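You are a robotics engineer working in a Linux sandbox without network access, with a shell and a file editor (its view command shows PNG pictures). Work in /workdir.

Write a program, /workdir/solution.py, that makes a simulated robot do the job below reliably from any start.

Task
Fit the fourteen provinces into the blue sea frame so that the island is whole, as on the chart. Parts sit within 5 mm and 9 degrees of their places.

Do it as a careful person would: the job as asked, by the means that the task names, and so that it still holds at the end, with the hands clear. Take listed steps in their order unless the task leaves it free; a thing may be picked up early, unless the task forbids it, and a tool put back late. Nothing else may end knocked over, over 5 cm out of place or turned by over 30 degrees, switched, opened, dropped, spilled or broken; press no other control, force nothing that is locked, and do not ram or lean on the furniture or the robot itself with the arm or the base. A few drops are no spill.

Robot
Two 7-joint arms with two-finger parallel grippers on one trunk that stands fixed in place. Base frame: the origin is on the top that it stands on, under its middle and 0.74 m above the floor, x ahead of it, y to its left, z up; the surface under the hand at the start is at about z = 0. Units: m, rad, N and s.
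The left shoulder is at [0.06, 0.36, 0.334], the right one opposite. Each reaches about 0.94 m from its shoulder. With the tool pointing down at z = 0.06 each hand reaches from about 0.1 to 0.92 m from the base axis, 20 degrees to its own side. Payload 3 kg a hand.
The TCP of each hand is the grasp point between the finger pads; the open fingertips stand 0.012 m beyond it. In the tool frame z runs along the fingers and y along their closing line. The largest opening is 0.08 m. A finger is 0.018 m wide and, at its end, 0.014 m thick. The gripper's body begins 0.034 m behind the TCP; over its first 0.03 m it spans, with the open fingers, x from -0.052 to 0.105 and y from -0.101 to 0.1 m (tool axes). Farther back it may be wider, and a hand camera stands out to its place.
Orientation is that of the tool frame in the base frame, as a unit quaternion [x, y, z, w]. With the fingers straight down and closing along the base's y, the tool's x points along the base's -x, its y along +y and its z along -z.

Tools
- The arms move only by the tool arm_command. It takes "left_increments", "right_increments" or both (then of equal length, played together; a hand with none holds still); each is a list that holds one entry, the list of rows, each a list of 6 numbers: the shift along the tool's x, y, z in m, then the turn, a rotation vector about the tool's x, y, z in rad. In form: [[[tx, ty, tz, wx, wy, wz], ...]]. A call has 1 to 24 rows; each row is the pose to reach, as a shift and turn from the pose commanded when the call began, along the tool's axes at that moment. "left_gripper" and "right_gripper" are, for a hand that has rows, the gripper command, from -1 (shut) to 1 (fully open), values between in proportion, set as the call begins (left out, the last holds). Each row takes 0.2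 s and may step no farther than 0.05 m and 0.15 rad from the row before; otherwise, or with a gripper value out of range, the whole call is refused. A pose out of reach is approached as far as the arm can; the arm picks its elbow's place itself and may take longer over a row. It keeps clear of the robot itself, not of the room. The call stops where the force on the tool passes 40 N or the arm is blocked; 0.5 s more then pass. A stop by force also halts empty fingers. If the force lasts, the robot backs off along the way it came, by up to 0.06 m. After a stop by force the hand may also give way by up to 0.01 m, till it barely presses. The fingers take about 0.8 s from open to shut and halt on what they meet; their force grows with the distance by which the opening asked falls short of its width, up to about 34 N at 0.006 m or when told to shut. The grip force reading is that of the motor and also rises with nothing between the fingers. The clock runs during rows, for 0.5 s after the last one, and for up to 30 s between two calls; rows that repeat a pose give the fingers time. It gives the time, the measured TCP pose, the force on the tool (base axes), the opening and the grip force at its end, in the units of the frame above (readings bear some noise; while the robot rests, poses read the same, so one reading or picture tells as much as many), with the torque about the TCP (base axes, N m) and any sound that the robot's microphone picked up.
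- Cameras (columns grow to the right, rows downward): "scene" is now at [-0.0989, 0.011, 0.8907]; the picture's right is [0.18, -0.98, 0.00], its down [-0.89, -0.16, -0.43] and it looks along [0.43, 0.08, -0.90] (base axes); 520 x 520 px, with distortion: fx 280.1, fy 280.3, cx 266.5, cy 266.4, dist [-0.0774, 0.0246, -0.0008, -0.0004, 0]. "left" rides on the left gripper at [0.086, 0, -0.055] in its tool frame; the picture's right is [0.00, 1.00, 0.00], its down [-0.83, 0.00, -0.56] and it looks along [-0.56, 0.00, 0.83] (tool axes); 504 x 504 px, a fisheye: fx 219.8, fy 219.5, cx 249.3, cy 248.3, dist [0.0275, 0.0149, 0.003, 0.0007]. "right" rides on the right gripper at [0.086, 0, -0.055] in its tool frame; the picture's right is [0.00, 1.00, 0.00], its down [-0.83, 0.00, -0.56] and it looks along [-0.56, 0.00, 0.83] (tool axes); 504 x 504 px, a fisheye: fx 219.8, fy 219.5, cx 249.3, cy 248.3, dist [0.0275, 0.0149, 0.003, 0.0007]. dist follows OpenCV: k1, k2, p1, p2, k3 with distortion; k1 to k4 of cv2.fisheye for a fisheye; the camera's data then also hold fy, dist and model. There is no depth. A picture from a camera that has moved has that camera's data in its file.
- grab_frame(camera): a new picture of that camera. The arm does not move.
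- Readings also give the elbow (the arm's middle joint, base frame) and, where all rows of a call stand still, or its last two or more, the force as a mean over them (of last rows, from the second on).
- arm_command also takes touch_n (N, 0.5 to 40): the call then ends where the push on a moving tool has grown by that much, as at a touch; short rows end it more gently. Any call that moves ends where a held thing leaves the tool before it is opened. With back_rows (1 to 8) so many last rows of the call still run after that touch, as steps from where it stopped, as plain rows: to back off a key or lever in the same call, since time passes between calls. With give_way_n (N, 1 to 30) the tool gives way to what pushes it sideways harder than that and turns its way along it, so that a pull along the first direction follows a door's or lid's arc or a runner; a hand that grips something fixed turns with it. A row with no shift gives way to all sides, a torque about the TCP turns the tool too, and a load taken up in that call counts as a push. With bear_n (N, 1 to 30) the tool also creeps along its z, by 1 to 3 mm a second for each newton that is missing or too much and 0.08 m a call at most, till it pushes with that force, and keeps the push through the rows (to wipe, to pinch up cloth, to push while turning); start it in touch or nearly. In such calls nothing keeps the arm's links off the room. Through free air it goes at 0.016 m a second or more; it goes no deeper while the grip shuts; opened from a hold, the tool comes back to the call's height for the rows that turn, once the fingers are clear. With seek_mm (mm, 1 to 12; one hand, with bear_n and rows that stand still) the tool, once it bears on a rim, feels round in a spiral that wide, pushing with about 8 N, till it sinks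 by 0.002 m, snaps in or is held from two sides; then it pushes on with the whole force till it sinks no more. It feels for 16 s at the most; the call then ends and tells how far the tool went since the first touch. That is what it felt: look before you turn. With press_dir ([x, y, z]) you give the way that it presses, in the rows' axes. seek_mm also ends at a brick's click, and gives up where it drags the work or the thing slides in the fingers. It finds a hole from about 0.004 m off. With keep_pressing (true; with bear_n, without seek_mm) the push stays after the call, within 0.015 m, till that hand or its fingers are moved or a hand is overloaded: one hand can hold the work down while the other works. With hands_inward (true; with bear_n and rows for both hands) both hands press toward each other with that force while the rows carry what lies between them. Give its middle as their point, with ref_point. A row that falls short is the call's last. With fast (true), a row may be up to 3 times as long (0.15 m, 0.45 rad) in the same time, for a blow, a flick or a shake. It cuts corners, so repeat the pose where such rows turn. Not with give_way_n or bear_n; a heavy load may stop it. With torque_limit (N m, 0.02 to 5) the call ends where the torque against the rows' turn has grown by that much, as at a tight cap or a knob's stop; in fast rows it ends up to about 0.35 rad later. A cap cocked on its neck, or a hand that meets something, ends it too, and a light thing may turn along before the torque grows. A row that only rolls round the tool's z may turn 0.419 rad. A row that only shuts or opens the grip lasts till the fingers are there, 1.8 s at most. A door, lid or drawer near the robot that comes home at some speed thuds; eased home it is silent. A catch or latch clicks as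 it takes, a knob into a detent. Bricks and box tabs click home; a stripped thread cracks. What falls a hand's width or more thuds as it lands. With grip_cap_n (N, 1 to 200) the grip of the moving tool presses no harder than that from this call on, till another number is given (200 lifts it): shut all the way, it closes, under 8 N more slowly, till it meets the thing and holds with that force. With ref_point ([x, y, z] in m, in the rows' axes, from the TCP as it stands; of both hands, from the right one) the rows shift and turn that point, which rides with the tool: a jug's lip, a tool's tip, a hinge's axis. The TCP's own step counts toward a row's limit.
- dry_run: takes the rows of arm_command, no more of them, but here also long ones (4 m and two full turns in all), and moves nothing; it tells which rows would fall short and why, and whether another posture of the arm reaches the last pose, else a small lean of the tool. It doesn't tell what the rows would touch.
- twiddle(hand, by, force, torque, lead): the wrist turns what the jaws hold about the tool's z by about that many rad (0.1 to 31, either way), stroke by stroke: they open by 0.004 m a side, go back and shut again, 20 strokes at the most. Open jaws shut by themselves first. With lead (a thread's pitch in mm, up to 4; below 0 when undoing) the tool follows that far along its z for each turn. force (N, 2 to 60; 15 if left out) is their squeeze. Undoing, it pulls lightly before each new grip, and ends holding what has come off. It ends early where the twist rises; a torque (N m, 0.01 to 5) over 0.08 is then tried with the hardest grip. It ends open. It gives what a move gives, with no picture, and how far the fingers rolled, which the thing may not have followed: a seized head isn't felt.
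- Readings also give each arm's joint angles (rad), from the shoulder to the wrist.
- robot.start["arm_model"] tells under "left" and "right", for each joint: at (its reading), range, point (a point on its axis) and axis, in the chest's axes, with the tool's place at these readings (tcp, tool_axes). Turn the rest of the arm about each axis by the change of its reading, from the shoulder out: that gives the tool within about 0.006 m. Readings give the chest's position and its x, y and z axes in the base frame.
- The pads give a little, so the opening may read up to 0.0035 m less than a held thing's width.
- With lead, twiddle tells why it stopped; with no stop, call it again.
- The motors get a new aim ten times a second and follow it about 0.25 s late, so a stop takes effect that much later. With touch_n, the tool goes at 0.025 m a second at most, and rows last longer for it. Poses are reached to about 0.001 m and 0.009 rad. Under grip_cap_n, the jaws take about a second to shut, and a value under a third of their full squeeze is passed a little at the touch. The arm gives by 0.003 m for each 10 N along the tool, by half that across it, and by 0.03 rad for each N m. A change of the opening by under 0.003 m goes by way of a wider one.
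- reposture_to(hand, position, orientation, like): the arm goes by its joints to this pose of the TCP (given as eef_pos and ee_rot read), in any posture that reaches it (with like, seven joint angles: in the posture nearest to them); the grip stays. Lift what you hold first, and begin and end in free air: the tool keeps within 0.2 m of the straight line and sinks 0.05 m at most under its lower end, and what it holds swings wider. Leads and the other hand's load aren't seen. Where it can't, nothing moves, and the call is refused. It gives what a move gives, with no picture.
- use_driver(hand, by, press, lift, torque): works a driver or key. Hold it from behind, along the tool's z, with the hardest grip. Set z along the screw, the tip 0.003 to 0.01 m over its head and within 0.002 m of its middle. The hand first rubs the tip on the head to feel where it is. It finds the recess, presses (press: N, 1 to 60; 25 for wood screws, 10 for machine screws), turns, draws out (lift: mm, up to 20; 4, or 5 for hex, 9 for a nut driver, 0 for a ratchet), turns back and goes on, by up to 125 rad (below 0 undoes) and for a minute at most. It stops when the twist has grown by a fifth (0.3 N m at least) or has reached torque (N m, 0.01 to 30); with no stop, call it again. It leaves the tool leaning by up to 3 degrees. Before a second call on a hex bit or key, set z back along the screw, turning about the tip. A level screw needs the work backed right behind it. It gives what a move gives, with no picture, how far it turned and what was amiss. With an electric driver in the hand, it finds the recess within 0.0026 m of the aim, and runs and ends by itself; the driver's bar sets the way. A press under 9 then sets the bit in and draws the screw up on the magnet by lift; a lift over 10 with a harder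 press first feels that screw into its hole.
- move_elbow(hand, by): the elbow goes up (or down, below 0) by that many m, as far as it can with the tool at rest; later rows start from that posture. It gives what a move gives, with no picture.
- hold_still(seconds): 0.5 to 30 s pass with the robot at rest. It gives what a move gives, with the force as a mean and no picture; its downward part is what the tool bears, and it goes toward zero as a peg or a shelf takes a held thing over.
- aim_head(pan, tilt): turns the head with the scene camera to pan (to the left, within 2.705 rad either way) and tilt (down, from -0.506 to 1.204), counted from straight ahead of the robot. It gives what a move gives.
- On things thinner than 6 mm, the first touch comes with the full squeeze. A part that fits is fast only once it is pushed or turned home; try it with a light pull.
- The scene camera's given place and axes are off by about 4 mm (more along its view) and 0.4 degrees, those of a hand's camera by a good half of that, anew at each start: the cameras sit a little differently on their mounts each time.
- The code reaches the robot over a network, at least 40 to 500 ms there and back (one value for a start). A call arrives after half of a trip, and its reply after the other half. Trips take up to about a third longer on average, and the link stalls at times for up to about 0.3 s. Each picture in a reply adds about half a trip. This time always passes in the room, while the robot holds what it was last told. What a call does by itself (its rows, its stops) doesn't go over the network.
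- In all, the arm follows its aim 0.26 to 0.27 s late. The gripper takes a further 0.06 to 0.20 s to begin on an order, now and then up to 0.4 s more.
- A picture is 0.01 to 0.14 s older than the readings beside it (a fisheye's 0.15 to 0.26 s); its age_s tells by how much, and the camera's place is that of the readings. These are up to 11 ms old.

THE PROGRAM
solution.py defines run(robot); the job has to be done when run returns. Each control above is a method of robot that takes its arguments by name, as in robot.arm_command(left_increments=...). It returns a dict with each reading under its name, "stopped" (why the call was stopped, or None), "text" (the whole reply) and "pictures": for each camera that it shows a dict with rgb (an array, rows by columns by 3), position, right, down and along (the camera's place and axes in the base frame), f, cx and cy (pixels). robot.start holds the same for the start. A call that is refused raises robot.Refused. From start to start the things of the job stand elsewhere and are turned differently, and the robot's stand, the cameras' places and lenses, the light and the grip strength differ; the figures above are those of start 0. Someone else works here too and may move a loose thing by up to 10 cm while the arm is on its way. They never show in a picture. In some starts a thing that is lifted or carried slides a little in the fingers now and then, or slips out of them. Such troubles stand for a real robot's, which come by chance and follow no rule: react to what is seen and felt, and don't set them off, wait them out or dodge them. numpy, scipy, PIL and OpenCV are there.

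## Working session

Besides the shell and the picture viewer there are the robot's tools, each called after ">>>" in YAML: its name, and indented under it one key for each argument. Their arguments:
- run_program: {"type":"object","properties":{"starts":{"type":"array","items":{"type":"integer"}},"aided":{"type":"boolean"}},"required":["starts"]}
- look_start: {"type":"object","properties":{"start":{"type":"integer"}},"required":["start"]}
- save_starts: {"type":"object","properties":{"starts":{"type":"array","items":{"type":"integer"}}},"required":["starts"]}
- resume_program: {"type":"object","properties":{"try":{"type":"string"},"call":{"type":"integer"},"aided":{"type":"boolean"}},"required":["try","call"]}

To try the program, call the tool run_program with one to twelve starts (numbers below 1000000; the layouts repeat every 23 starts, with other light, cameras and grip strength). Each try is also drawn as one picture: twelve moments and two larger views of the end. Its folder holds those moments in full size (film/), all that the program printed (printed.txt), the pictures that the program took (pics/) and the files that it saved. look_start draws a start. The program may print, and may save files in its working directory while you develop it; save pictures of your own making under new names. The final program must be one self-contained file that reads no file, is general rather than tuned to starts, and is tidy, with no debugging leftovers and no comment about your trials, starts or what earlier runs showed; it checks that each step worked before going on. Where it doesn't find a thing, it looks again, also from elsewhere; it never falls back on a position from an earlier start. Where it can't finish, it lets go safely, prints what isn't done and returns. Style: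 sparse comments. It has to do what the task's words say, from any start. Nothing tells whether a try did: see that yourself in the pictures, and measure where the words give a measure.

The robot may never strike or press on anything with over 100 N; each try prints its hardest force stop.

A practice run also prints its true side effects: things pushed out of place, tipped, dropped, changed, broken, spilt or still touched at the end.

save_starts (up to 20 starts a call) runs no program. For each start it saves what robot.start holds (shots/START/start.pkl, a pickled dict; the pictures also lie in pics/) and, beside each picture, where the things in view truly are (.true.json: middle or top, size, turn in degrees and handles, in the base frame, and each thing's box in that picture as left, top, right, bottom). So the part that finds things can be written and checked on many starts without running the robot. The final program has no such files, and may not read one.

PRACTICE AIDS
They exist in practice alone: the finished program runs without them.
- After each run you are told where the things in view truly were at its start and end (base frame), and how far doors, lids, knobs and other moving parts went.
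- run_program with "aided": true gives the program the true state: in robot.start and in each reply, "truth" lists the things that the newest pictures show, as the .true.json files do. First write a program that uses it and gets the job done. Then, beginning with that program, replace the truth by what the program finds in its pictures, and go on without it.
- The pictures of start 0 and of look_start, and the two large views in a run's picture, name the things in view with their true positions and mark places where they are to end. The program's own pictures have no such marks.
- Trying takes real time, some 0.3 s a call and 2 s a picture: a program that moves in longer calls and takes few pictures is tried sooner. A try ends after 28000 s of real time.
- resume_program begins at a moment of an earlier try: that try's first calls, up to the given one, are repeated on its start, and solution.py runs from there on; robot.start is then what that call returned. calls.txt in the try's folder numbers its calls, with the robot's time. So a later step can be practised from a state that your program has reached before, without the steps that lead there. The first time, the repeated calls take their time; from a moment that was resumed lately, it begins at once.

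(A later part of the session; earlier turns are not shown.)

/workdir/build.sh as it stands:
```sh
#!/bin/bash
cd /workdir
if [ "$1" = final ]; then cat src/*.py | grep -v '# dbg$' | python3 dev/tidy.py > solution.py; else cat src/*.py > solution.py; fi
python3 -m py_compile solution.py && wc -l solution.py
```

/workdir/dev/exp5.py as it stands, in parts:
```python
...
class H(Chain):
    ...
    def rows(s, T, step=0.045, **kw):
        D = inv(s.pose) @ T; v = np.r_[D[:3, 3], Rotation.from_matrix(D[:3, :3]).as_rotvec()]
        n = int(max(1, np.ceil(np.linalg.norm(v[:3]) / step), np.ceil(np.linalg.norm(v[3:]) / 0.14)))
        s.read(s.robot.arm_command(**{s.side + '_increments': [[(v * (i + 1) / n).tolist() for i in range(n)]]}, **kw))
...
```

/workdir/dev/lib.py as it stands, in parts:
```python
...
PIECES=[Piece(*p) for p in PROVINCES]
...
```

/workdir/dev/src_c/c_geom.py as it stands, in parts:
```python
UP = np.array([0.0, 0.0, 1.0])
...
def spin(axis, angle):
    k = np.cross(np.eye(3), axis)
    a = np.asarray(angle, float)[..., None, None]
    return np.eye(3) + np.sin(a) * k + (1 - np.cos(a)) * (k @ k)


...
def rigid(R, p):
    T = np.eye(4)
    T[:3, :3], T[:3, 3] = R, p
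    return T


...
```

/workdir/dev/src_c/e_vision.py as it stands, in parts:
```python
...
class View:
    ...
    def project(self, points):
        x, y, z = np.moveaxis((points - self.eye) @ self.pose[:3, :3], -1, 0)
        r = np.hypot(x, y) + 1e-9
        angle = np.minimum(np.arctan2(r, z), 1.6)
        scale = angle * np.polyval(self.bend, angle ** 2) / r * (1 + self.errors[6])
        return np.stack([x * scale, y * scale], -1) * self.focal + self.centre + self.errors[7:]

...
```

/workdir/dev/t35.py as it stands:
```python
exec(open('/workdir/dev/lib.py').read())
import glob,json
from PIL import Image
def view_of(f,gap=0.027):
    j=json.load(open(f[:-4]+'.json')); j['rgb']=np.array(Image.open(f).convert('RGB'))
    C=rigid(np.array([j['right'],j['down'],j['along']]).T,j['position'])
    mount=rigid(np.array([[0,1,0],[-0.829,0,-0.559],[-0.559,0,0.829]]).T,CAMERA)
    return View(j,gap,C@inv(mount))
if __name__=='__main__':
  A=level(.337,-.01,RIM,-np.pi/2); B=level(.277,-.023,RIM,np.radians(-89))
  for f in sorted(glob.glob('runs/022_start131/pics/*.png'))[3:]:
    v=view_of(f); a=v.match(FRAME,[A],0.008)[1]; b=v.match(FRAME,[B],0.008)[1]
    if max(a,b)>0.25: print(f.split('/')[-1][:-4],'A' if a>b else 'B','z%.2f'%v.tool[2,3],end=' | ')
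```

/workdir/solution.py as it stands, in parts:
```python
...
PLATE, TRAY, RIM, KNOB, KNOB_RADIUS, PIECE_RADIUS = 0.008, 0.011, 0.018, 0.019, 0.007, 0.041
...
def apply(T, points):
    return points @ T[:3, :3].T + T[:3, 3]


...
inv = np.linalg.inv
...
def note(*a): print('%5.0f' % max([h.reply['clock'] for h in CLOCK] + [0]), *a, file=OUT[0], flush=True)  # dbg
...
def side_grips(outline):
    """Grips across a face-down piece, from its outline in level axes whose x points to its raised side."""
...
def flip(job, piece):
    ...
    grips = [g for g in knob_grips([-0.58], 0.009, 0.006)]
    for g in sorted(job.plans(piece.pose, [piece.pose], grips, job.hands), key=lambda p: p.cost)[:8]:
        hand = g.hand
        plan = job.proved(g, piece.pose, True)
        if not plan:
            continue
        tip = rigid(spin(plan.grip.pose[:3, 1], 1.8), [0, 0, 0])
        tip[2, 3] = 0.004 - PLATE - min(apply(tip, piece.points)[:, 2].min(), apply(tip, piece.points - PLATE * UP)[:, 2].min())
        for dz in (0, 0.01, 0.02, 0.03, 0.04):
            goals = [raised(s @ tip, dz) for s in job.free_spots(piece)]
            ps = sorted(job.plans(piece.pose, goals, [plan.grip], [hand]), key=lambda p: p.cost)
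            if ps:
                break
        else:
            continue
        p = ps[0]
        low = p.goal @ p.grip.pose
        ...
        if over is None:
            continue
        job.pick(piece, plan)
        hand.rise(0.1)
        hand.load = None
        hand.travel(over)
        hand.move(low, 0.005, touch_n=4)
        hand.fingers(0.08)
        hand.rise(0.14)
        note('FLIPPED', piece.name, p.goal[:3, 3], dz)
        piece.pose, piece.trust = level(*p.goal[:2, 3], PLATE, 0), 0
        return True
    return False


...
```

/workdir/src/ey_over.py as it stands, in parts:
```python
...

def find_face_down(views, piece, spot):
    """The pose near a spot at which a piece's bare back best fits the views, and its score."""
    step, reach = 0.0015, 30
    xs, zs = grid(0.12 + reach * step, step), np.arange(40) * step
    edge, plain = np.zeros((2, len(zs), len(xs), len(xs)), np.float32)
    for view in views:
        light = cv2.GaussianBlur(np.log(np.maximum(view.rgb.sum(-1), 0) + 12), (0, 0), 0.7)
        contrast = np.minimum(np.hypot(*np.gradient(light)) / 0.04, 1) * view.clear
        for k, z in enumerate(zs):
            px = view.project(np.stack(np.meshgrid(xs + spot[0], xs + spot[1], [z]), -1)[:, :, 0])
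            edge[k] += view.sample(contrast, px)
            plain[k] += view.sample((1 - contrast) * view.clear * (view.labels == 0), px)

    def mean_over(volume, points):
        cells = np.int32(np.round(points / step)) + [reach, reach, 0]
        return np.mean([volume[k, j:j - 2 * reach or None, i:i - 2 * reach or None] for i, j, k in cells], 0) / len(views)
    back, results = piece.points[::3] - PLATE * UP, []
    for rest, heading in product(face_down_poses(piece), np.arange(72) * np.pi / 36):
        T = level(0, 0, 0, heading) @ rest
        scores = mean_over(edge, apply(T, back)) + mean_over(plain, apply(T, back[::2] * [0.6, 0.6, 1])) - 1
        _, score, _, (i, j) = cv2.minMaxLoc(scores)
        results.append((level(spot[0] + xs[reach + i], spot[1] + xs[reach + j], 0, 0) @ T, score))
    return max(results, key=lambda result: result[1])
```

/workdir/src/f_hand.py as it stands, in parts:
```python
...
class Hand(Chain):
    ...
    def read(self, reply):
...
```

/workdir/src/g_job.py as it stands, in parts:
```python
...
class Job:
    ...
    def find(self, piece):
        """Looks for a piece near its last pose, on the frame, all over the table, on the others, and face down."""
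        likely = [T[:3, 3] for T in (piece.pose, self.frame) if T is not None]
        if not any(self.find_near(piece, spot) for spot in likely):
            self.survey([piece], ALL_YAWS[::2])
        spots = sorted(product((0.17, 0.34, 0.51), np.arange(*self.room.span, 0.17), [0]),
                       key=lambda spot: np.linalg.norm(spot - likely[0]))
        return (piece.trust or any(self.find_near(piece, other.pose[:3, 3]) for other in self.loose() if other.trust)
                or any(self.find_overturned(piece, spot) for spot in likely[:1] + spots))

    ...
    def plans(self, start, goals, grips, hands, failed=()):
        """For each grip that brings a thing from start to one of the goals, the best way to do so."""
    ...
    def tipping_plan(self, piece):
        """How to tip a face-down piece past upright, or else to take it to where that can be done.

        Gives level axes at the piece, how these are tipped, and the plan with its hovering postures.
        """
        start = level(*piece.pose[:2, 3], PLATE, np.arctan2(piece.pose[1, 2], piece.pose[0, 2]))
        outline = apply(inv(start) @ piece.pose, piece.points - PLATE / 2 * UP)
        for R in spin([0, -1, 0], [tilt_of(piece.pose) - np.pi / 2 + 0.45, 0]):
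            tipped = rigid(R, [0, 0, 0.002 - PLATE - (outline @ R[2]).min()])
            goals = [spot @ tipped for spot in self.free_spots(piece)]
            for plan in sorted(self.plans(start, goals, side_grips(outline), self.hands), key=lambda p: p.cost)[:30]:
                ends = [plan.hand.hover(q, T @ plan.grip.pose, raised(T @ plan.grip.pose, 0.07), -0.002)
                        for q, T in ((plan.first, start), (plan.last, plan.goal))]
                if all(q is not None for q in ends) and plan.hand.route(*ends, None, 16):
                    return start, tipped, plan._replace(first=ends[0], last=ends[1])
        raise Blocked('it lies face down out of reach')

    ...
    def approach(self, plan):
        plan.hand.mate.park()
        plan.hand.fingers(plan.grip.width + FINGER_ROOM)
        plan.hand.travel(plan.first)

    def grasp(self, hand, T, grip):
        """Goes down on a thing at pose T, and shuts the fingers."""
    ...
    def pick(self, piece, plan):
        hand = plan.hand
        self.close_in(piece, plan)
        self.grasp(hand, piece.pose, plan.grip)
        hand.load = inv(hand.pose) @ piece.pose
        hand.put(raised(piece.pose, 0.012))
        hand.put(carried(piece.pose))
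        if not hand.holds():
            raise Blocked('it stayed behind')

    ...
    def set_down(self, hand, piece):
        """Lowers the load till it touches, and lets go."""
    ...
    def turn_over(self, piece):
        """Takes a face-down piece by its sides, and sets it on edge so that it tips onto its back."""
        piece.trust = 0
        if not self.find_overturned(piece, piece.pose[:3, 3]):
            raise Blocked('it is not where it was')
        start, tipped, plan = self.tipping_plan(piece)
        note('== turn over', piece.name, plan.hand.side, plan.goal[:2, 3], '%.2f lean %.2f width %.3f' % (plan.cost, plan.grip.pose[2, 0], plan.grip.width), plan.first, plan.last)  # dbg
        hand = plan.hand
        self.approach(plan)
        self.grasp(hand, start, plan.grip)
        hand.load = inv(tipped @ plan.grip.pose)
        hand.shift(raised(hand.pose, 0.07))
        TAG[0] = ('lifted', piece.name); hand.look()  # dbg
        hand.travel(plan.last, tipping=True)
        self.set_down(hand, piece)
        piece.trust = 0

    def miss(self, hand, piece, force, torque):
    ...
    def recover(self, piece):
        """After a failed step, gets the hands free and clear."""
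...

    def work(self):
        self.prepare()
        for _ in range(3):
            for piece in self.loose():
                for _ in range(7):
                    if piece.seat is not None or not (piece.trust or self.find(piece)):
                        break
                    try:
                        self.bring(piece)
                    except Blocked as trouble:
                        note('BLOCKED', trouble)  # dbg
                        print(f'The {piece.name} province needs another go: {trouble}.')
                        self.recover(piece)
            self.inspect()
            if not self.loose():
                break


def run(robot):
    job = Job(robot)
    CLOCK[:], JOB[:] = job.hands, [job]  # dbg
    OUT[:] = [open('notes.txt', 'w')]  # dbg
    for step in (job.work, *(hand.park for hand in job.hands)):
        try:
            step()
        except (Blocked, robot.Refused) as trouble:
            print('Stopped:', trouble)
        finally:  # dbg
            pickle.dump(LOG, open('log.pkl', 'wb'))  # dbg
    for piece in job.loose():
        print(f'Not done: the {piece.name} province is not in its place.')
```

>>> run_program:
  starts: [3]
  aided: true

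```text
start 3: the program ran to its end; ended at 421 s after 247 calls; force stops 0; side effects: none; picture: runs/025_start3/film.png
truly, at the start (base frame, m): blue sea frame middle [0.33, -0.106, 0.009], turned -89.0 degrees; yellow province piece middle [0.281, 0.112, 0.014], turned -177.0 degrees; green province piece middle [0.443, 0.1, 0.014], turned 107.0 degrees; pink province piece middle [0.45, -0.515, 0.014], turned 84.0 degrees; orange province piece middle [0.296, -0.327, 0.014], turned 167.0 degrees; purple province piece middle [0.592, 0.273, 0.014], turned -166.0 degrees; red province piece middle [0.229, 0.309, 0.014], turned 180.0 degrees; teal province piece middle [0.627, 0.161, 0.014], turned -113.0 degrees; yellow province piece middle [0.116, -0.128, 0.014], turned -126.0 degrees; green province piece middle [0.366, -0.422, 0.014], turned -77.0 degrees; pink province piece middle [0.218, 0.207, 0.014], turned 146.0 degrees; orange province piece middle [0.385, 0.367, 0.014], turned -101.0 degrees; red province piece middle [0.424, 0.209, 0.014], turned 166.0 degrees; purple province piece middle [0.483, -0.334, 0.014], turned -81.0 degrees; teal province piece middle [0.268, -0.424, 0.014], turned -116.0 degrees; island chart middle [0.641, -0.11, 0.133], turned -90.0 degrees
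truly, at the end (base frame, m): blue sea frame middle [0.33, -0.106, 0.009], turned -89.0 degrees; yellow province piece middle [0.347, 0.146, 0.021], turned -119.0 degrees; green province piece middle [0.443, 0.1, 0.014], turned 107.0 degrees; pink province piece middle [0.45, -0.515, 0.014], turned 84.0 degrees; orange province piece middle [0.29, -0.327, 0.014], turned 175.0 degrees; purple province piece middle [0.592, 0.273, 0.014], turned -166.0 degrees; red province piece middle [0.229, 0.309, 0.014], turned 180.0 degrees; teal province piece middle [0.223, 0.102, 0.014], turned -3.0 degrees; yellow province piece middle [0.116, -0.128, 0.014], turned -126.0 degrees; green province piece middle [0.366, -0.422, 0.014], turned -77.0 degrees; pink province piece middle [0.133, 0.159, 0.014], turned -35.0 degrees; orange province piece middle [0.385, 0.367, 0.014], turned -101.0 degrees; red province piece middle [0.486, 0.212, 0.028], turned 168.0 degrees; purple province piece middle [0.371, -0.316, 0.014], turned -68.0 degrees; teal province piece middle [0.268, -0.424, 0.014], turned -116.0 degrees; round sand layer middle [0.244, -0.696, 0.006], turned -86.0 degrees
south-west pink face up after 0
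north-west yellow LOST after 0
southern red LOST after 0
inland teal face up after 0
eastern purple face up after 1
```

```bash
cd /workdir && grep -v '  seen' runs/025_start3/notes.txt | cut -c1-230 | tail -60; ls runs/025_start3/pics | tr '\n' ' '
```

```text
    6 chart [ 0.54 -0.11] -90.0 0.825232744216919
   22 survey (0.36, 0.25) [0.272 0.298 0.399]
   27 survey (0.36, 0.52) [0.272 0.472 0.399]
   33 survey (0.36, 0.8) [0.272 0.752 0.399]
   41 survey (0.36, 0) [0.272 0.047 0.399]
   41 frame [ 0.328 -0.108] -89.13277733657783
   60 calibrated left 4 [ 1.51   2.221  2.472  5.225 -2.007  0.315] [ 0.33  -0.106] -89.19372975029202 1.0
   92 calibrated right 4 [-0.25   0.017  4.107  3.251  2.349  0.947] [ 0.33  -0.106] -89.50709698576534 1.0
  112   locate 0.80 0.98 [-1.38 -2.61 0.00 | 0.00 0.00 0.21] [0.218 0.207 0.008]
  117   grip [-0.52 -0.55 0.06 | 0.04 0.08 -0.11] [-0.50 -0.61 -0.07 | 0.11 0.19 -0.02] 0.0123 of 0.0140
  133 FLIPPED south-west pink [0.2   0.16  0.053] 0.02
  159   locate 0.83 0.97 [-0.72 -1.51 0.00 | 0.00 0.00 -0.04] [0.278 0.11  0.008]
  165   grip [0.29 0.49 -0.35 | -0.15 -0.05 0.19] [0.06 -0.26 -0.19 | -0.15 -0.05 0.19] 0.0125 of 0.0140
  181 FLIPPED north-west yellow [0.32  0.1   0.054] 0.02
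  185   stray north-west yellow [0.449 0.042 0.008] tilt 11 score 0.22 share 0.00
  190   stray north-west yellow [0.33  0.149 0.027] tilt 35 score 0.29 share 0.25
  197   overturned? north-west yellow [0.32  0.1   0.008] [ 0.295 -0.009  0.017] heading -90 slope 51 score 0.43 2
  219   locate 0.75 0.98 [-1.53 -2.14 0.00 | 0.00 0.00 0.17] [0.423 0.207 0.008]
  224   grip [-0.58 0.35 -0.02 | 0.14 0.09 -0.27] [-0.58 0.35 -0.02 | -0.25 0.25 -0.04] 0.0125 of 0.0140
  238 FLIPPED southern red [0.48  0.22  0.051] 0.02
  242   stray southern red [0.6   0.229 0.035] tilt 11 score 0.26 share 0.00
  248   stray southern red [0.539 0.111 0.036] tilt 11 score 0.25 share 0.00
  255   overturned? southern red [0.48  0.22  0.008] [0.585 0.223 0.018] heading -175 slope 48 score 0.41 2
  281   locate 0.75 0.98 [-1.74 1.07 0.00 | 0.00 0.00 -0.09] [0.623 0.163 0.008]
  286   grip [-0.50 0.24 0.05 | -0.01 -0.20 0.40] [-0.36 -0.24 -0.40 | 0.06 -0.01 -0.10] 0.0124 of 0.0140
  302 FLIPPED inland teal [0.24  0.12  0.051] 0.02
  332   locate 0.75 0.97 [0.30 1.70 0.00 | 0.00 0.00 0.42] [ 0.484 -0.339  0.008]
  337   grip [0.25 -0.06 0.04 | 0.17 -0.07 -0.41] [0.05 -0.15 -0.07 | -0.20 -0.04 -0.06] 0.0124 of 0.0140
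  351 FLIPPED eastern purple [0.44  0.3   0.055] 0.02
  355   stray eastern purple [0.596 0.267 0.006] tilt 17 score 0.39 share 0.31
  361   stray eastern purple [0.577 0.28  0.028] tilt 25 score 0.49 share 0.29
  370   overturned? eastern purple [0.44  0.3   0.008] [0.43  0.294 0.019] heading -125 slope 38 score 0.73 2
  380   overturned? eastern purple [0.43  0.294 0.019] [0.43  0.293 0.019] heading -125 slope 38 score 0.72 2
  380 == turn over eastern purple left [ 0.4  -0.32] 2.38 lean 0.78 width 0.059 [ 1.589  0.246 -1.077  2.74  -1.334  0.703 -0.414] [ 1.428  0.823 -0.305  1.538 -0.32   0.602  1.322]
  392   grip [-0.01 0.13 -0.01 | 0.12 0.10 -0.01] [-0.14 -0.00 -0.33 | 0.01 0.01 -0.00] 0.0601 of 0.0593
  404   set down [ 0.4   -0.32   0.009]
000_left.json 000_left.png 000_right.json 000_right.png 000_scene.json 000_scene.png 007_left.json 007_left.png 010_right.json 010_right.png 017_left.json 017_left.png 020_left.json 020_left.png 026_left.json 026_left.png 031_left.json 031_left.png 035_left.json 035_left.png 038_left.json 038_left.png 043_left.json 043_left.png 048_left.json 048_left.png 062_right.json 062_right.png 066_right.json 066_right.png 069_right.json 069_right.png 073_right.json 073_right.png 085_left.json 085_left.png 111_right.json 111_right.png 115_right.json 115_right.png 133_right.json 133_right.png 137_right.json 137_right.png 140_right.json 140_right.png 143_right.json 143_right.png 154_left.json 154_left.png 172_left.json 172_left.png 175_left.json 175_left.png 178_left.json 178_left.png 182_left.json 182_left.png 195_right.json 195_right.png 215_right.json 215_right.png 228_left.json 228_left.png 246_left.json 246_left.png 249_left.json 249_left.png 252_left.json 252_left.png 255_left.json 255_left.png 259_left.json 259_left.png 262_left.json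 262_left.png 273_left.json 273_left.png 283_left.json 283_left.png 
```

View /workdir/runs/025_start3/film.png

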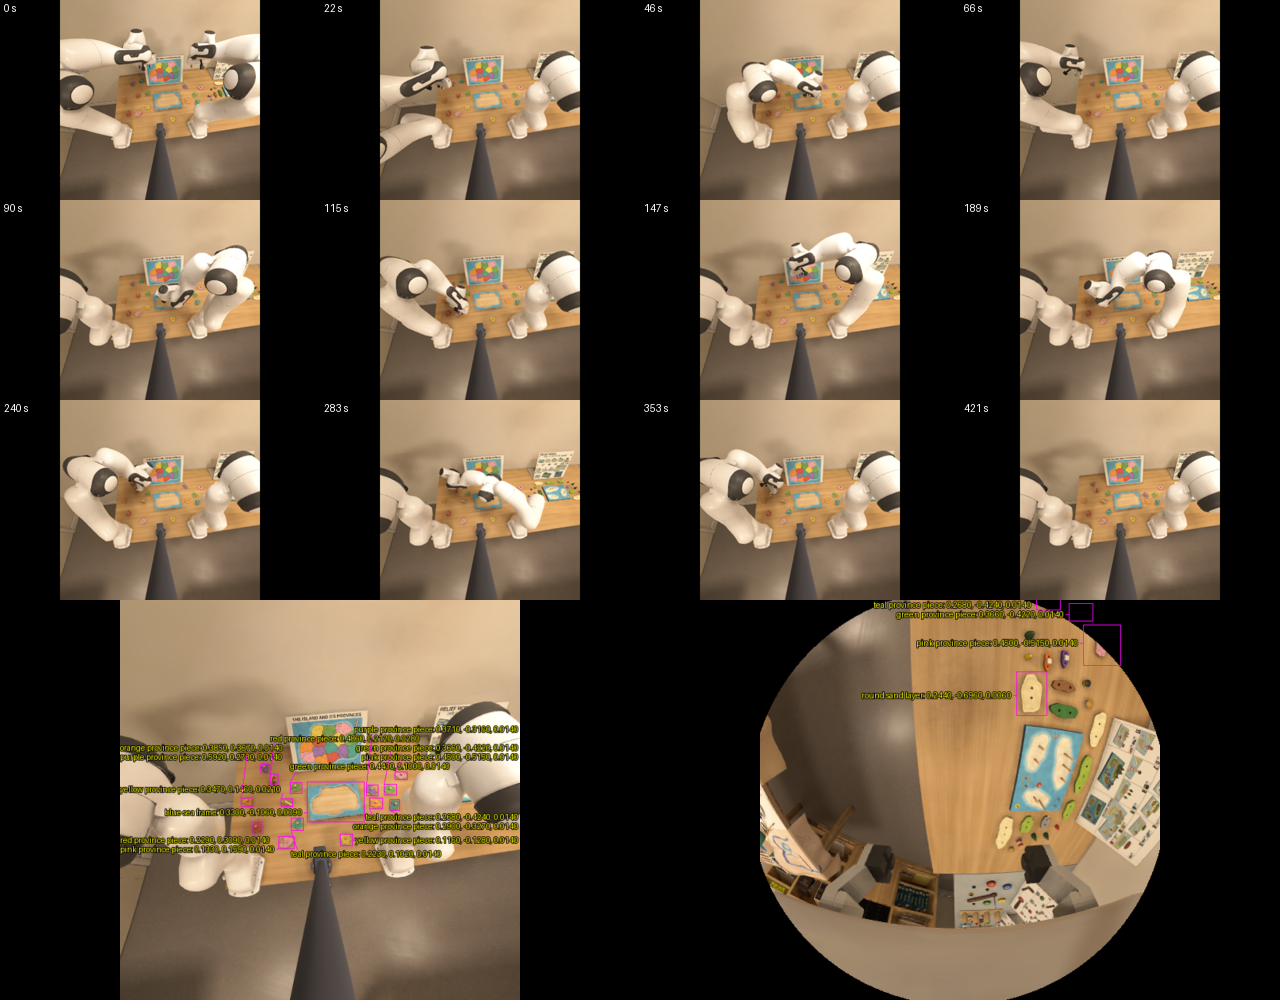

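```bash
cd /workdir && cat > dev/t46.py <<'EOF'
exec(open('/workdir/dev/t35.py').read().rsplit('if __name__',1)[0])
def crop(f,pt,k=3,h=50):
    v=view_of(f); px=np.int32(v.project(np.array([pt]))[0]); im=np.array(Image.open(f).convert('RGB'))
    im=np.pad(im,((h,h),(h,h),(0,0)))[px[1]:px[1]+2*h,px[0]:px[0]+2*h]
    return cv2.resize(im,None,fx=k,fy=k,interpolation=cv2.INTER_CUBIC)
if __name__=='__main__':
  run=sys.argv[1]; rows=[]
  for arg in sys.argv[2:]:
    ns,pt=arg.split(':'); pt=list(map(float,pt.split(',')))
    rows.append(np.hstack([crop(glob.glob(f'runs/{run}/pics/{int(n):03d}_*.png')[0],pt) for n in ns.split(',')]))
  Image.fromarray(np.vstack(rows)).save('dev/lost.png')
EOF
python3 dev/t46.py 025_start3 133,137,140,143:.347,.146,.02 172,175,178,182:.486,.212,.028 252,255,259,262:.43,.294,.02
```

```text
(no output)
```

View /workdir/dev/lost.png

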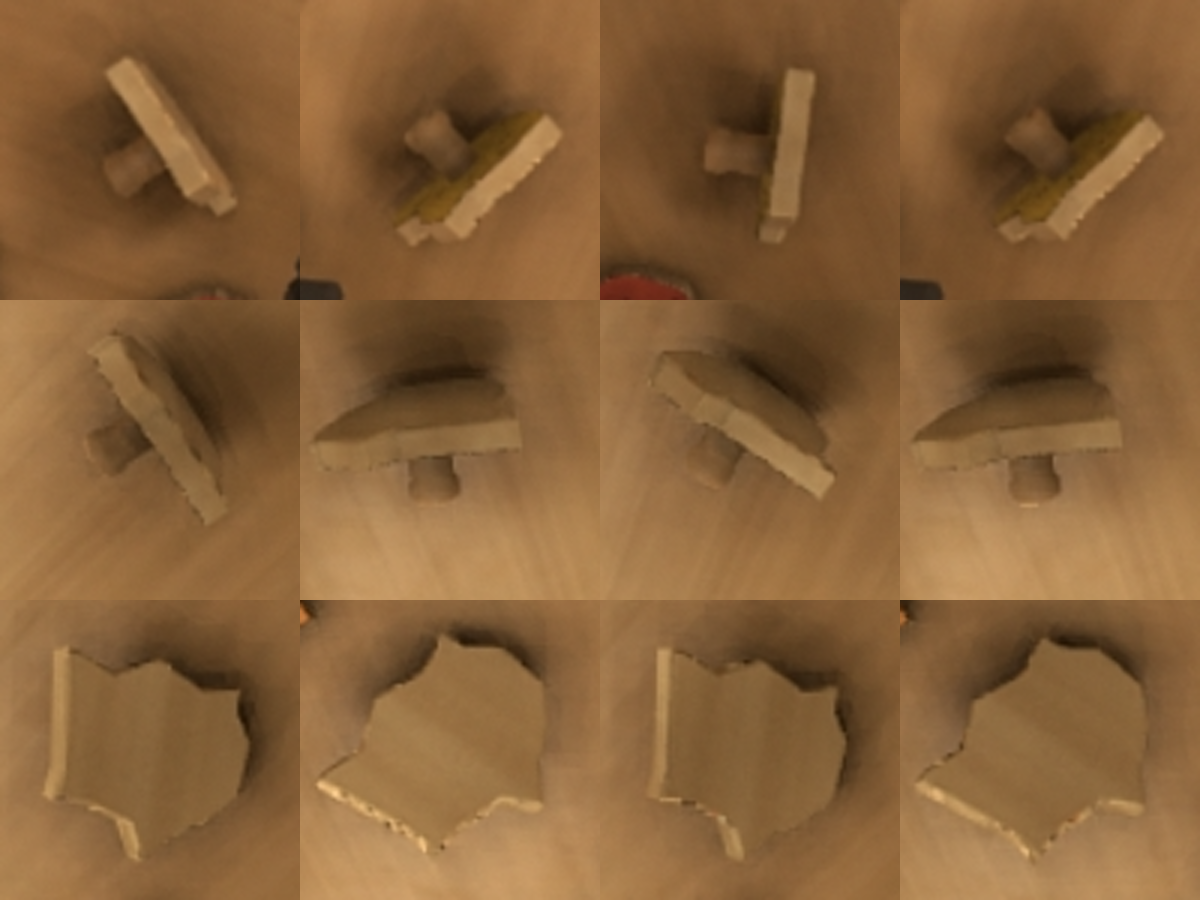

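```bash
cd /workdir && cat > dev/t47.py <<'EOF'
exec(open('/workdir/dev/t46.py').read().rsplit('if __name__',1)[0])
def face_down_poses(piece):
    outline = piece.outlines[0]
    for *normal, offset in ConvexHull(outline).equations:
        if np.ptp(outline[outline @ normal + offset > -0.001], axis=0).max() > 0.012:
          for slope in (np.pi/2,):
            R = spin([0, 1, 0], np.pi - slope) @ spin(UP, -np.arctan2(normal[1], normal[0]))
            yield rigid(R, [0, 0, -offset * np.sin(slope)])
import inspect
src=open('src/ey_over.py').read(); exec(src[src.index('def find_face_down'):].replace('np.arange(40)','np.arange(54)'))
P={p.name:p for p in PIECES}
for name,ns,spot in (('north-west yellow',(140,143),[.32,.1]),('north-west yellow',(133,137),[.32,.1]),('southern red',(178,182),[.48,.22]),('southern red',(172,175),[.48,.22]),('eastern purple',(252,255),[.44,.3])):
    vs=[view_of(glob.glob(f'runs/025_start3/pics/{n}_*.png')[0]) for n in ns]
    T,s=find_face_down(vs,P[name],spot); print(name,T[:3,3],'%.0f'%np.degrees(np.arctan2(T[1,2],T[0,2])),'%.2f'%s)
EOF
python3 dev/t47.py
```

```text
north-west yellow [ 0.2915 -0.008   0.0223] -55 0.40
north-west yellow [0.278  0.004  0.0224] 135 0.36
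southern red [0.6    0.226  0.0211] 10 0.40
southern red [0.4365 0.1705 0.0251] 160 0.33
eastern purple [0.425  0.297  0.0299] 0 0.42
```

```bash
cd /workdir && python3 - <<'EOF'
def sub(f,a,b):
    s=open(f).read(); assert s.count(a)==1,(f,a,s.count(a)); open(f,'w').write(s.replace(a,b))
sub('src/g_job.py','''        spots = sorted(product((0.17, 0.34, 0.51), np.arange(*self.room.span, 0.17), [0]),
                       key=lambda spot: np.linalg.norm(spot - likely[0]))
''','''        ys = np.linspace(self.room.span[0] + 0.2, self.room.span[1] - 0.2, 5)
        spots = sorted(product((0.15, 0.35, 0.55), ys, [0]), key=lambda spot: np.linalg.norm(spot - likely[0]))
''')
EOF
sed -i 's/, 1.8), /, 2.02), /; s/for dz in (0, 0.01, 0.02, 0.03, 0.04)/for dz in (0.02, 0.03, 0.04, 0.05, 0.06, 0.07)/; s/hand.rise(0.14)/hand.rise(0.17)/' dev/flip.txt
./build.sh && cat dev/flip.txt >> solution.py && sed -i "s/^    for piece in job.loose():\$/    for piece in []:/" solution.py
```

```text
1546 solution.py
```

>>> run_program:
  starts: [1,5,8,14]
  aided: true

```text
start 1: the program ran to its end; ended at 683 s after 312 calls; force stops 0; side effects: none; picture: runs/026_start1/film.png
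truly, at the start (base frame, m): blue sea frame middle [0.287, 0.24, 0.009], turned -90.0 degrees; yellow province piece middle [0.26, 0.538, 0.014], turned -154.0 degrees; green province piece middle [0.157, 0.472, 0.014], turned -145.0 degrees; pink province piece middle [0.382, 0.012, 0.014], turned -50.0 degrees; orange province piece middle [0.474, -0.122, 0.014], turned -170.0 degrees; purple province piece middle [0.051, 0.513, 0.014], turned 53.0 degrees; red province piece middle [0.241, 0.665, 0.014], turned -177.0 degrees; teal province piece middle [0.546, 0.552, 0.014], turned -37.0 degrees; yellow province piece middle [0.065, 0.186, 0.014], turned -166.0 degrees; green province piece middle [0.113, -0.056, 0.014], turned -45.0 degrees; pink province piece middle [0.386, 0.54, 0.014], turned 137.0 degrees; orange province piece middle [0.405, 0.635, 0.014], turned -9.0 degrees; red province piece middle [0.434, 0.443, 0.014], turned 83.0 degrees; purple province piece middle [0.445, 0.22, 0.014], turned 1.0 degrees; teal province piece middle [0.217, -0.025, 0.014], turned -52.0 degrees; island chart middle [0.591, 0.24, 0.133], turned -90.0 degrees
truly, at the end (base frame, m): blue sea frame middle [0.287, 0.24, 0.009], turned -90.0 degrees; yellow province piece middle [0.234, 0.43, 0.02], turned 135.0 degrees; green province piece middle [0.157, 0.472, 0.014], turned -145.0 degrees; pink province piece middle [0.382, 0.012, 0.014], turned -50.0 degrees; orange province piece middle [0.474, -0.122, 0.014], turned -170.0 degrees; purple province piece middle [0.051, 0.513, 0.014], turned 53.0 degrees; red province piece middle [0.241, 0.665, 0.014], turned -177.0 degrees; teal province piece middle [0.546, 0.552, 0.014], turned -37.0 degrees; yellow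 province piece middle [0.257, 0.578, 0.014], turned 11.0 degrees; green province piece middle [0.234, 0.088, 0.026], turned -162.0 degrees; pink province piece middle [0.094, 0.568, 0.014], turned 84.0 degrees; orange province piece middle [0.354, 0.432, 0.014], turned 153.0 degrees; red province piece middle [0.168, 0.442, 0.021], turned 71.0 degrees; purple province piece middle [0.445, 0.22, 0.014], turned 1.0 degrees; teal province piece middle [0.217, -0.025, 0.014], turned -52.0 degrees
eastern green face up after 0
north-west yellow the left arm cannot get there: it found no way there; nothing moved
north-west yellow face up after 1
southern orange face up after 0
southern red the fingers missed it
southern red it lies face down out of reach
southern red it is not where it was
southern red LOST after 3
inland yellow face up after 0

start 5: the program ran to its end; ended at 479 s after 307 calls; force stops 0; side effects: none; picture: runs/026_start5/film.png
truly, at the start (base frame, m): blue sea frame middle [0.296, -0.032, 0.009], turned -5.0 degrees; yellow province piece middle [0.332, 0.265, 0.014], turned 178.0 degrees; green province piece middle [0.447, 0.315, 0.014], turned 135.0 degrees; pink province piece middle [0.498, -0.395, 0.014], turned -157.0 degrees; orange province piece middle [0.254, -0.205, 0.014], turned 157.0 degrees; purple province piece middle [0.441, 0.225, 0.014], turned 2.0 degrees; red province piece middle [0.242, 0.219, 0.014], turned 99.0 degrees; teal province piece middle [0.495, 0.05, 0.014], turned 174.0 degrees; yellow province piece middle [0.23, -0.405, 0.014], turned 41.0 degrees; green province piece middle [0.353, -0.349, 0.014], turned -179.0 degrees; pink province piece middle [0.459, 0.137, 0.014],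 turned -84.0 degrees; orange province piece middle [0.087, 0.068, 0.014], turned -77.0 degrees; red province piece middle [0.363, 0.134, 0.014], turned 174.0 degrees; purple province piece middle [0.47, -0.208, 0.014], turned -57.0 degrees; teal province piece middle [0.141, -0.219, 0.014], turned -18.0 degrees; island chart middle [0.646, -0.051, 0.133], turned -91.0 degrees
truly, at the end (base frame, m): blue sea frame middle [0.296, -0.032, 0.009], turned -5.0 degrees; yellow province piece middle [0.332, 0.265, 0.014], turned 178.0 degrees; green province piece middle [0.447, 0.315, 0.014], turned 135.0 degrees; pink province piece middle [0.498, -0.395, 0.014], turned -157.0 degrees; orange province piece middle [0.254, -0.205, 0.014], turned 157.0 degrees; purple province piece middle [0.437, 0.231, 0.014], turned 124.0 degrees; red province piece middle [0.362, -0.222, 0.014], turned -154.0 degrees; teal province piece middle [0.495, 0.05, 0.014], turned 174.0 degrees; yellow province piece middle [0.23, -0.404, 0.014], turned 41.0 degrees; green province piece middle [0.419, -0.212, 0.018], turned 140.0 degrees; pink province piece middle [0.459, 0.137, 0.014], turned -84.0 degrees; orange province piece middle [0.233, -0.325, 0.014], turned 49.0 degrees; red province piece middle [0.363, 0.134, 0.014], turned 174.0 degrees; purple province piece middle [0.199, 0.245, 0.014], turned -180.0 degrees; teal province piece middle [0.141, -0.219, 0.014], turned -18.0 degrees
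inland red face up after 1
eastern purple face up after 0
southern orange face up after 0
eastern green face up after 0
western purple face up after 2

start 8: the program ran to its end; ended at 488 s after 307 calls; force stops 0; side effects: none; picture: runs/026_start8/film.png
truly, at the start (base frame, m): blue sea frame middle [0.371, -0.045, 0.009], turned -79.0 degrees; yellow province piece middle [0.352, 0.311, 0.014], turned -152.0 degrees; green province piece middle [0.181, 0.009, 0.014], turned -78.0 degrees; pink province piece middle [0.491, -0.379, 0.014], turned 62.0 degrees; orange province piece middle [0.369, -0.411, 0.014], turned 178.0 degrees; purple province piece middle [0.291, 0.412, 0.014], turned 55.0 degrees; red province piece middle [0.543, 0.335, 0.014], turned 15.0 degrees; teal province piece middle [0.431, 0.169, 0.014], turned -96.0 degrees; yellow province piece middle [0.434, -0.284, 0.014], turned -171.0 degrees; green province piece middle [0.144, -0.177, 0.014], turned 43.0 degrees; pink province piece middle [0.677, 0.292, 0.014], turned 86.0 degrees; orange province piece middle [0.444, 0.4, 0.014], turned -155.0 degrees; red province piece middle [0.441, 0.281, 0.014], turned 0.0 degrees; purple province piece middle [0.2, -0.364, 0.014], turned 45.0 degrees; teal province piece middle [0.218, -0.266, 0.014], turned -99.0 degrees; island chart middle [0.612, -0.061, 0.133], turned -90.0 degrees
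truly, at the end (base frame, m): blue sea frame middle [0.34, -0.096, 0.009], turned -75.0 degrees; yellow province piece middle [0.352, 0.311, 0.014], turned -152.0 degrees; green province piece middle [0.18, 0.009, 0.014], turned -80.0 degrees; pink province piece middle [0.491, -0.379, 0.014], turned 62.0 degrees; orange province piece middle [0.369, -0.411, 0.014], turned 178.0 degrees; purple province piece middle [0.186, 0.092, 0.014], turned -28.0 degrees; red province piece middle [0.351, 0.21, 0.014], turned -121.0 degrees; teal province piece middle [0.431, 0.169, 0.014], turned -96.0 degrees; yellow province piece middle [0.434, -0.284, 0.014], turned -171.0 degrees; green province piece middle [0.144, -0.177, 0.014], turned 43.0 degrees; pink province piece middle [0.26, 0.089, 0.014], turned -80.0 degrees; orange province piece middle [0.281, 0.138, 0.015], turned 86.0 degrees; red province piece middle [0.441, 0.281, 0.014], turned 0.0 degrees; purple province piece middle [0.203, 0.053, 0.012], turned -15.0 degrees; teal province piece middle [0.218, -0.267, 0.014], turned -99.0 degrees
western purple face up after 0
inland red face up after 1
south-west pink face up after 0
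eastern purple LOST after 0
southern orange the fingers met something
southern orange the fingers met something
southern orange the fingers met something
southern orange the fingers met something
southern orange GAVE UP

start 14: the program ran to its end; ended at 360 s after 222 calls; force stops 0; side effects: none; picture: runs/026_start14/film.png
truly, at the start (base frame, m): blue sea frame middle [0.335, -0.018, 0.009], turned -90.0 degrees; yellow province piece middle [0.308, 0.314, 0.014], turned 179.0 degrees; green province piece middle [0.438, 0.422, 0.014], turned 169.0 degrees; pink province piece middle [0.53, -0.336, 0.014], turned 80.0 degrees; orange province piece middle [0.245, -0.223, 0.014], turned 154.0 degrees; purple province piece middle [0.249, 0.239, 0.014], turned 7.0 degrees; red province piece middle [0.313, 0.384, 0.014], turned 173.0 degrees; teal province piece middle [0.597, 0.31, 0.014], turned -110.0 degrees; yellow province piece middle [0.366, -0.251, 0.014], turned -73.0 degrees; green province piece middle [0.102, -0.141, 0.014], turned -56.0 degrees; pink province piece middle [0.489, 0.279, 0.014], turned 115.0 degrees; orange province piece middle [0.149, 0.065, 0.014], turned -79.0 degrees; red province piece middle [0.44, 0.179, 0.014], turned -104.0 degrees; purple province piece middle [0.457, -0.228, 0.014], turned 87.0 degrees; teal province piece middle [0.441, -0.434, 0.014], turned -25.0 degrees; island chart middle [0.652, -0.013, 0.133], turned -90.0 degrees
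truly, at the end (base frame, m): blue sea frame middle [0.335, -0.018, 0.009], turned -90.0 degrees; yellow province piece middle [0.296, 0.441, 0.014], turned -115.0 degrees; green province piece middle [0.438, 0.422, 0.014], turned 169.0 degrees; pink province piece middle [0.53, -0.336, 0.014], turned 80.0 degrees; orange province piece middle [0.245, -0.223, 0.014], turned 154.0 degrees; purple province piece middle [0.29, 0.16, 0.014], turned -150.0 degrees; red province piece middle [0.316, 0.361, 0.014], turned 19.0 degrees; teal province piece middle [0.597, 0.31, 0.014], turned -110.0 degrees; yellow province piece middle [0.366, -0.251, 0.014], turned -73.0 degrees; green province piece middle [0.328, -0.301, 0.014], turned 94.0 degrees; pink province piece middle [0.489, 0.279, 0.014], turned 115.0 degrees; orange province piece middle [0.149, 0.065, 0.014], turned -79.0 degrees; red province piece middle [0.44, 0.179, 0.014], turned -104.0 degrees; purple province piece middle [0.468, -0.3, 0.014], turned 36.0 degrees; teal province piece middle [0.441, -0.434, 0.014], turned -25.0 degrees
western purple face up after 0
inland red face up after 0
north-west yellow face up after 0
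eastern purple face up after 1
eastern green face up after 0
```

```bash
cd /workdir && for s in 1 5 8 14; do echo "== $s"; grep -E 'FLIPPED|overturned|turn over|BLOCKED|set down|STOP|SOUND|stray' -A0 runs/026_start$s/notes.txt | grep -v '^--' | cut -c1-150; done; grep -A1 'turn over' runs/026_*/notes.txt | grep grip | cut -c1-20,100-
```

```text
== 1
  183 FLIPPED eastern green [0.28 0.04 0.1 ] 0.07
  206   stray eastern green [0.233 0.093 0.024] tilt 20 score 0.87 share 0.74
  251 FLIPPED north-west yellow [0.24 0.54 0.1 ] 0.07
  256   stray north-west yellow [0.233 0.686 0.008] tilt 11 score 0.23 share 0.00
  262   stray north-west yellow [0.162 0.652 0.009] tilt 26 score 0.23 share 0.00
  273   overturned? north-west yellow [0.24  0.54  0.008] [0.249 0.449 0.017] heading 105 slope 51 score 0.56 2
  284   overturned? north-west yellow [0.249 0.449 0.017] [0.249 0.449 0.017] heading 105 slope 51 score 0.79 2
  284 == turn over north-west yellow left [0.24 0.54] 3.89 lean 0.64 width 0.058 [-2.077 -0.631  1.471  2.987  1.275  1.362  0.005] [-1.228 -0.147  0.
  305 BLOCKED the left arm cannot get there: it found no way there; nothing moved
  341   set down [0.252 0.44  0.006]
  374 STOP left [0.281 0.552 0.157] 0.0 stopped (left hand): the held thing left the tool; the commanded pose is now the measured one
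  374 SOUND ['heard: thud']
  374 flip BLOCKED the left arm did not arrive: stopped (left hand): the held thing left the tool; the commanded pose is now the measured one
  410 FLIPPED southern orange [0.34  0.44  0.102] 0.07
  460 FLIPPED southern red [0.28  0.52  0.101] 0.07
  468   stray southern red [0.24  0.651 0.021] tilt 1 score 0.53 share 0.34
  475   stray southern red [0.253 0.651 0.024] tilt 8 score 0.49 share 0.39
  488   overturned? southern red [0.28  0.52  0.008] [0.255 0.423 0.018] heading 130 slope 48 score 0.50 2
  505   overturned? southern red [0.255 0.423 0.018] [0.256 0.421 0.017] heading 135 slope 51 score 0.59 2
  505 == turn over southern red left [ 0.3  -0.06] 4.92 lean 0.30 width 0.054 [ 0.054  0.246  0.024  2.686  2.699 -0.48  -3.428] [ 1.085  0.305 -0.081
  527 BLOCKED the fingers missed it
  554   overturned? southern red [0.256 0.421 0.017] [0.169 0.439 0.018] heading 165 slope 48 score 0.61 2
  554 BLOCKED it lies face down out of reach
  577   overturned? southern red [0.169 0.439 0.018] [0.146 0.529 0.018] heading 70 slope 46 score 0.40 2
  577 BLOCKED it is not where it was
  588   stray southern red [0.336 0.472 0.018] tilt 26 score 0.20 share 0.00
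  597   stray southern red [0.242 0.393 0.026] tilt 11 score 0.26 share 0.00
  615   overturned? southern red [0.169 0.439 0.018] [0.145 0.529 0.018] heading 70 slope 46 score 0.39 2
  665 FLIPPED inland yellow [0.28  0.52  0.102] 0.07
== 5
  108 FLIPPED inland red [0.28 0.14 0.1 ] 0.07
  113   stray inland red [0.355 0.136 0.023] tilt 12 score 0.67 share 0.57
  118   stray inland red [0.36  0.138 0.024] tilt 20 score 0.66 share 0.51
  125   overturned? inland red [0.28  0.14  0.008] [0.235 0.175 0.017] heading -85 slope 51 score 0.60 2
  132   overturned? inland red [0.235 0.175 0.017] [0.234 0.175 0.017] heading -90 slope 51 score 0.60 2
  132 == turn over inland red left [ 0.36 -0.2 ] 2.12 lean 0.64 width 0.061 [ 1.358  0.058 -0.338  2.784 -0.404  0.961 -0.211] [ 1.121  0.851 -0.006  
  156   set down [ 0.36  -0.2    0.008]
  191 FLIPPED eastern purple [0.26  0.14  0.103] 0.07
  237 FLIPPED southern orange [ 0.28  -0.28   0.096] 0.06
  297 FLIPPED eastern green [ 0.4   -0.3    0.101] 0.07
  301   stray eastern green [ 0.42  -0.209  0.012] tilt 8 score 0.87 share 0.98
  320 flip BLOCKED the right arm cannot get there: it found no way there; nothing moved
  356 FLIPPED western purple [0.26  0.14  0.098] 0.07
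  360   stray western purple [0.196 0.241 0.026] tilt 23 score 0.58 share 0.54
  365   stray western purple [0.206 0.243 0.029] tilt 11 score 0.49 share 0.33
  372   overturned? western purple [0.26  0.14  0.008] [0.226 0.217 0.018] heading 100 slope 50 score 0.76 2
  378   overturned? western purple [0.226 0.217 0.018] [0.226 0.217 0.018] heading 100 slope 50 score 0.67 2
  378 == turn over western purple right [0.42 0.22] 1.35 lean 0.00 width 0.058 [ 1.283  0.504 -0.     2.054  0.     0.584 -0.462] [ 1.005  0.71  -0.  
  412   set down [0.419 0.22  0.011]
  418   stray western purple [0.539 0.213 0.035] tilt 11 score 0.24 share 0.00
  423   stray western purple [0.477 0.326 0.035] tilt 11 score 0.23 share 0.00
  431   overturned? western purple [0.419 0.22  0.011] [0.419 0.22  0.018] heading 110 slope 50 score 0.83 2
  438   overturned? western purple [0.419 0.22  0.018] [0.419 0.22  0.018] heading 110 slope 50 score 0.81 2
  438 == turn over western purple right [0.42 0.22] 1.84 lean 0.64 width 0.058 [ 1.24   1.1   -0.164  0.983 -0.332  1.583 -0.708] [ 0.864  1.038  0.15
  459   set down [0.42 0.22 0.01]
== 8
  127 FLIPPED western purple [0.34 0.22 0.1 ] 0.07
  158 FLIPPED inland red [0.34  0.22  0.097] 0.07
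  162   stray inland red [0.441 0.279 0.009] tilt 15 score 0.55 share 0.31
  167   stray inland red [0.436 0.281 0.018] tilt 11 score 0.67 share 0.47
  174   overturned? inland red [0.34  0.22  0.008] [0.25  0.12  0.017] heading -50 slope 51 score 0.58 2
  182   overturned? inland red [0.25  0.12  0.017] [0.25  0.12  0.017] heading -55 slope 51 score 0.72 2
  182 == turn over inland red left [0.34 0.22] 1.62 lean 0.64 width 0.061 [ 1.089  0.207 -0.163  2.543  0.006  1.094 -0.048] [ 0.864  0.089 -0.341  2.
  205   set down [0.34  0.219 0.013]
  254 FLIPPED south-west pink [0.32  0.1   0.096] 0.07
  285 FLIPPED eastern purple [0.34 0.12 0.1 ] 0.07
  290   stray eastern purple [0.181 0.093 0.003] tilt 26 score 0.43 share 0.22
  297   stray eastern purple [0.195 0.096 0.013] tilt 14 score 0.37 share 0.77
  305   overturned? eastern purple [0.34  0.12  0.008] [0.409 0.216 0.019] heading 0 slope 40 score 0.39 2
  327 flip BLOCKED the right arm cannot get there: it found no way there; nothing moved
  363 FLIPPED southern orange [0.26  0.18  0.096] 0.06
  367   stray southern orange [0.392 0.185 0.018] tilt 11 score 0.22 share 0.00
  386   stray southern orange [0.231 0.051 0.018] tilt 13 score 0.25 share 0.09
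  395   overturned? southern orange [0.26  0.18  0.008] [0.278 0.141 0.018] heading -10 slope 47 score 0.71 2
  404   overturned? southern orange [0.278 0.141 0.018] [0.278 0.141 0.018] heading -10 slope 47 score 0.71 2
  404 == turn over southern orange right [0.26 0.18] 2.96 lean -0.43 width 0.060 [ 0.238  0.66   0.833  2.147 -0.091  0.703 -1.894] [0.181 0.898 0.901
  416 BLOCKED the fingers met something
  427   overturned? southern orange [0.278 0.141 0.018] [0.277 0.141 0.018] heading -5 slope 47 score 0.72 2
  427 == turn over southern orange right [0.26 0.18] 2.87 lean -0.43 width 0.060 [ 0.272  0.653  0.807  2.124 -0.082  0.75  -1.973] [0.236 0.888 0.859
  436 BLOCKED the fingers met something
  447   overturned? southern orange [0.277 0.141 0.018] [0.277 0.141 0.018] heading -5 slope 47 score 0.71 2
  447 == turn over southern orange right [0.26 0.18] 2.87 lean -0.43 width 0.060 [ 0.272  0.653  0.807  2.124 -0.082  0.75  -1.973] [0.236 0.888 0.859
  456 BLOCKED the fingers met something
  468   overturned? southern orange [0.277 0.141 0.018] [0.277 0.141 0.018] heading -5 slope 47 score 0.71 2
  468 == turn over southern orange right [0.26 0.18] 2.87 lean -0.43 width 0.060 [ 0.272  0.653  0.807  2.124 -0.082  0.75  -1.973] [0.236 0.888 0.859
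  477 BLOCKED the fingers met something
== 14
  153 FLIPPED western purple [0.34  0.18  0.101] 0.07
  190 FLIPPED inland red [0.4  0.34 0.1 ] 0.07
  223 FLIPPED north-west yellow [0.4   0.34  0.098] 0.07
  259 FLIPPED eastern purple [ 0.44  -0.3    0.102] 0.07
  263   stray eastern purple [ 0.527 -0.394  0.027] tilt 25 score 0.23 share 0.27
  268   stray eastern purple [ 0.324 -0.341  0.036] tilt 26 score 0.24 share 0.00
  276   overturned? eastern purple [ 0.44  -0.3    0.008] [ 0.424 -0.243  0.018] heading 65 slope 45 score 0.80 2
  287   overturned? eastern purple [ 0.424 -0.243  0.018] [ 0.425 -0.244  0.018] heading 65 slope 45 score 0.79 2
  287 == turn over eastern purple right [ 0.44 -0.3 ] 1.64 lean 0.64 width 0.064 [ 0.501  0.291 -0.024  2.384 -0.451  1.097 -0.32 ] [ 0.06   0.286  0.
  313   set down [ 0.441 -0.3    0.008]
  351 FLIPPED eastern green [ 0.38  -0.34   0.099] 0.07
runs/026_start1/note42 -0.04 0.15] 0.0544 of 0.0576
runs/026_start1/note0.22 0.08] 0.0076 of 0.0540
runs/026_start14/not9 0.20 0.09] 0.0644 of 0.0636
runs/026_start5/note0.16 -0.20] 0.0611 of 0.0607
runs/026_start5/note16 0.01 0.02] 0.0582 of 0.0585
runs/026_start5/note -0.00 -0.02] 0.0582 of 0.0585
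runs/026_start8/note -0.06 0.40] 0.0612 of 0.0607
```

```bash
cd /workdir && python3 - <<'EOF'
def sub(f,a,b):
    s=open(f).read(); assert s.count(a)==1,(f,a,s.count(a)); open(f,'w').write(s.replace(a,b))
f='src/g_job.py'
sub(f,'''            for plan in sorted(self.plans(start, goals, side_grips(outline), self.hands), key=lambda p: p.cost)[:30]:
''','''            plans = self.plans(start, goals, side_grips(outline), self.hands, piece.failed)
            for plan in sorted(plans, key=lambda plan: plan.cost)[:30]:
''')
sub(f,'''        hand = plan.hand
        self.approach(plan)
        self.grasp(hand, start, plan.grip)
        hand.load = inv(tipped''','''        hand = plan.hand
        piece.failed.append((hand, plan.grip.pose))
        self.approach(plan)
        self.grasp(hand, start, plan.grip)
        hand.load = inv(tipped''')
sub(f,'''        self.set_down(hand, piece)
        piece.trust = 0
''','''        self.set_down(hand, piece)
        piece.trust, piece.failed = 0, []
''')
s=open('dev/flip.txt').read()
s=s[:s.index('def work(self):')]+'''plain_prepare = Job.prepare


def prepare(self):
    plain_prepare(self)
    done = 0
    for k in np.random.default_rng(int(self.frame[1, 3] * 1e4) % 1000).permutation(14):
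        piece = self.pieces[k]
        try:
            if done < 4 and piece.trust and flip(self, piece):
                done += 1
        except Blocked as trouble:
            note('flip BLOCKED', trouble)
            self.recover(piece)


Job.prepare = prepare
'''
open('dev/flip2.txt','w').write(s)
EOF
cat > dev/t48.py <<'EOF'
exec(open('/workdir/dev/lib.py').read())
P=np.vstack([apply(T,p.points-PLATE*UP) for p in PIECES for T in face_down_poses(p)])
print(np.linalg.norm(P[:,:2],axis=1).max(),P[:,2].min(),P[:,2].max())
EOF
python3 dev/t48.py; ./build.sh && cat dev/flip2.txt >> solution.py
```

```text
0.038228001679430676 0.004187668035394904 0.04968906523569671
1548 solution.py
```

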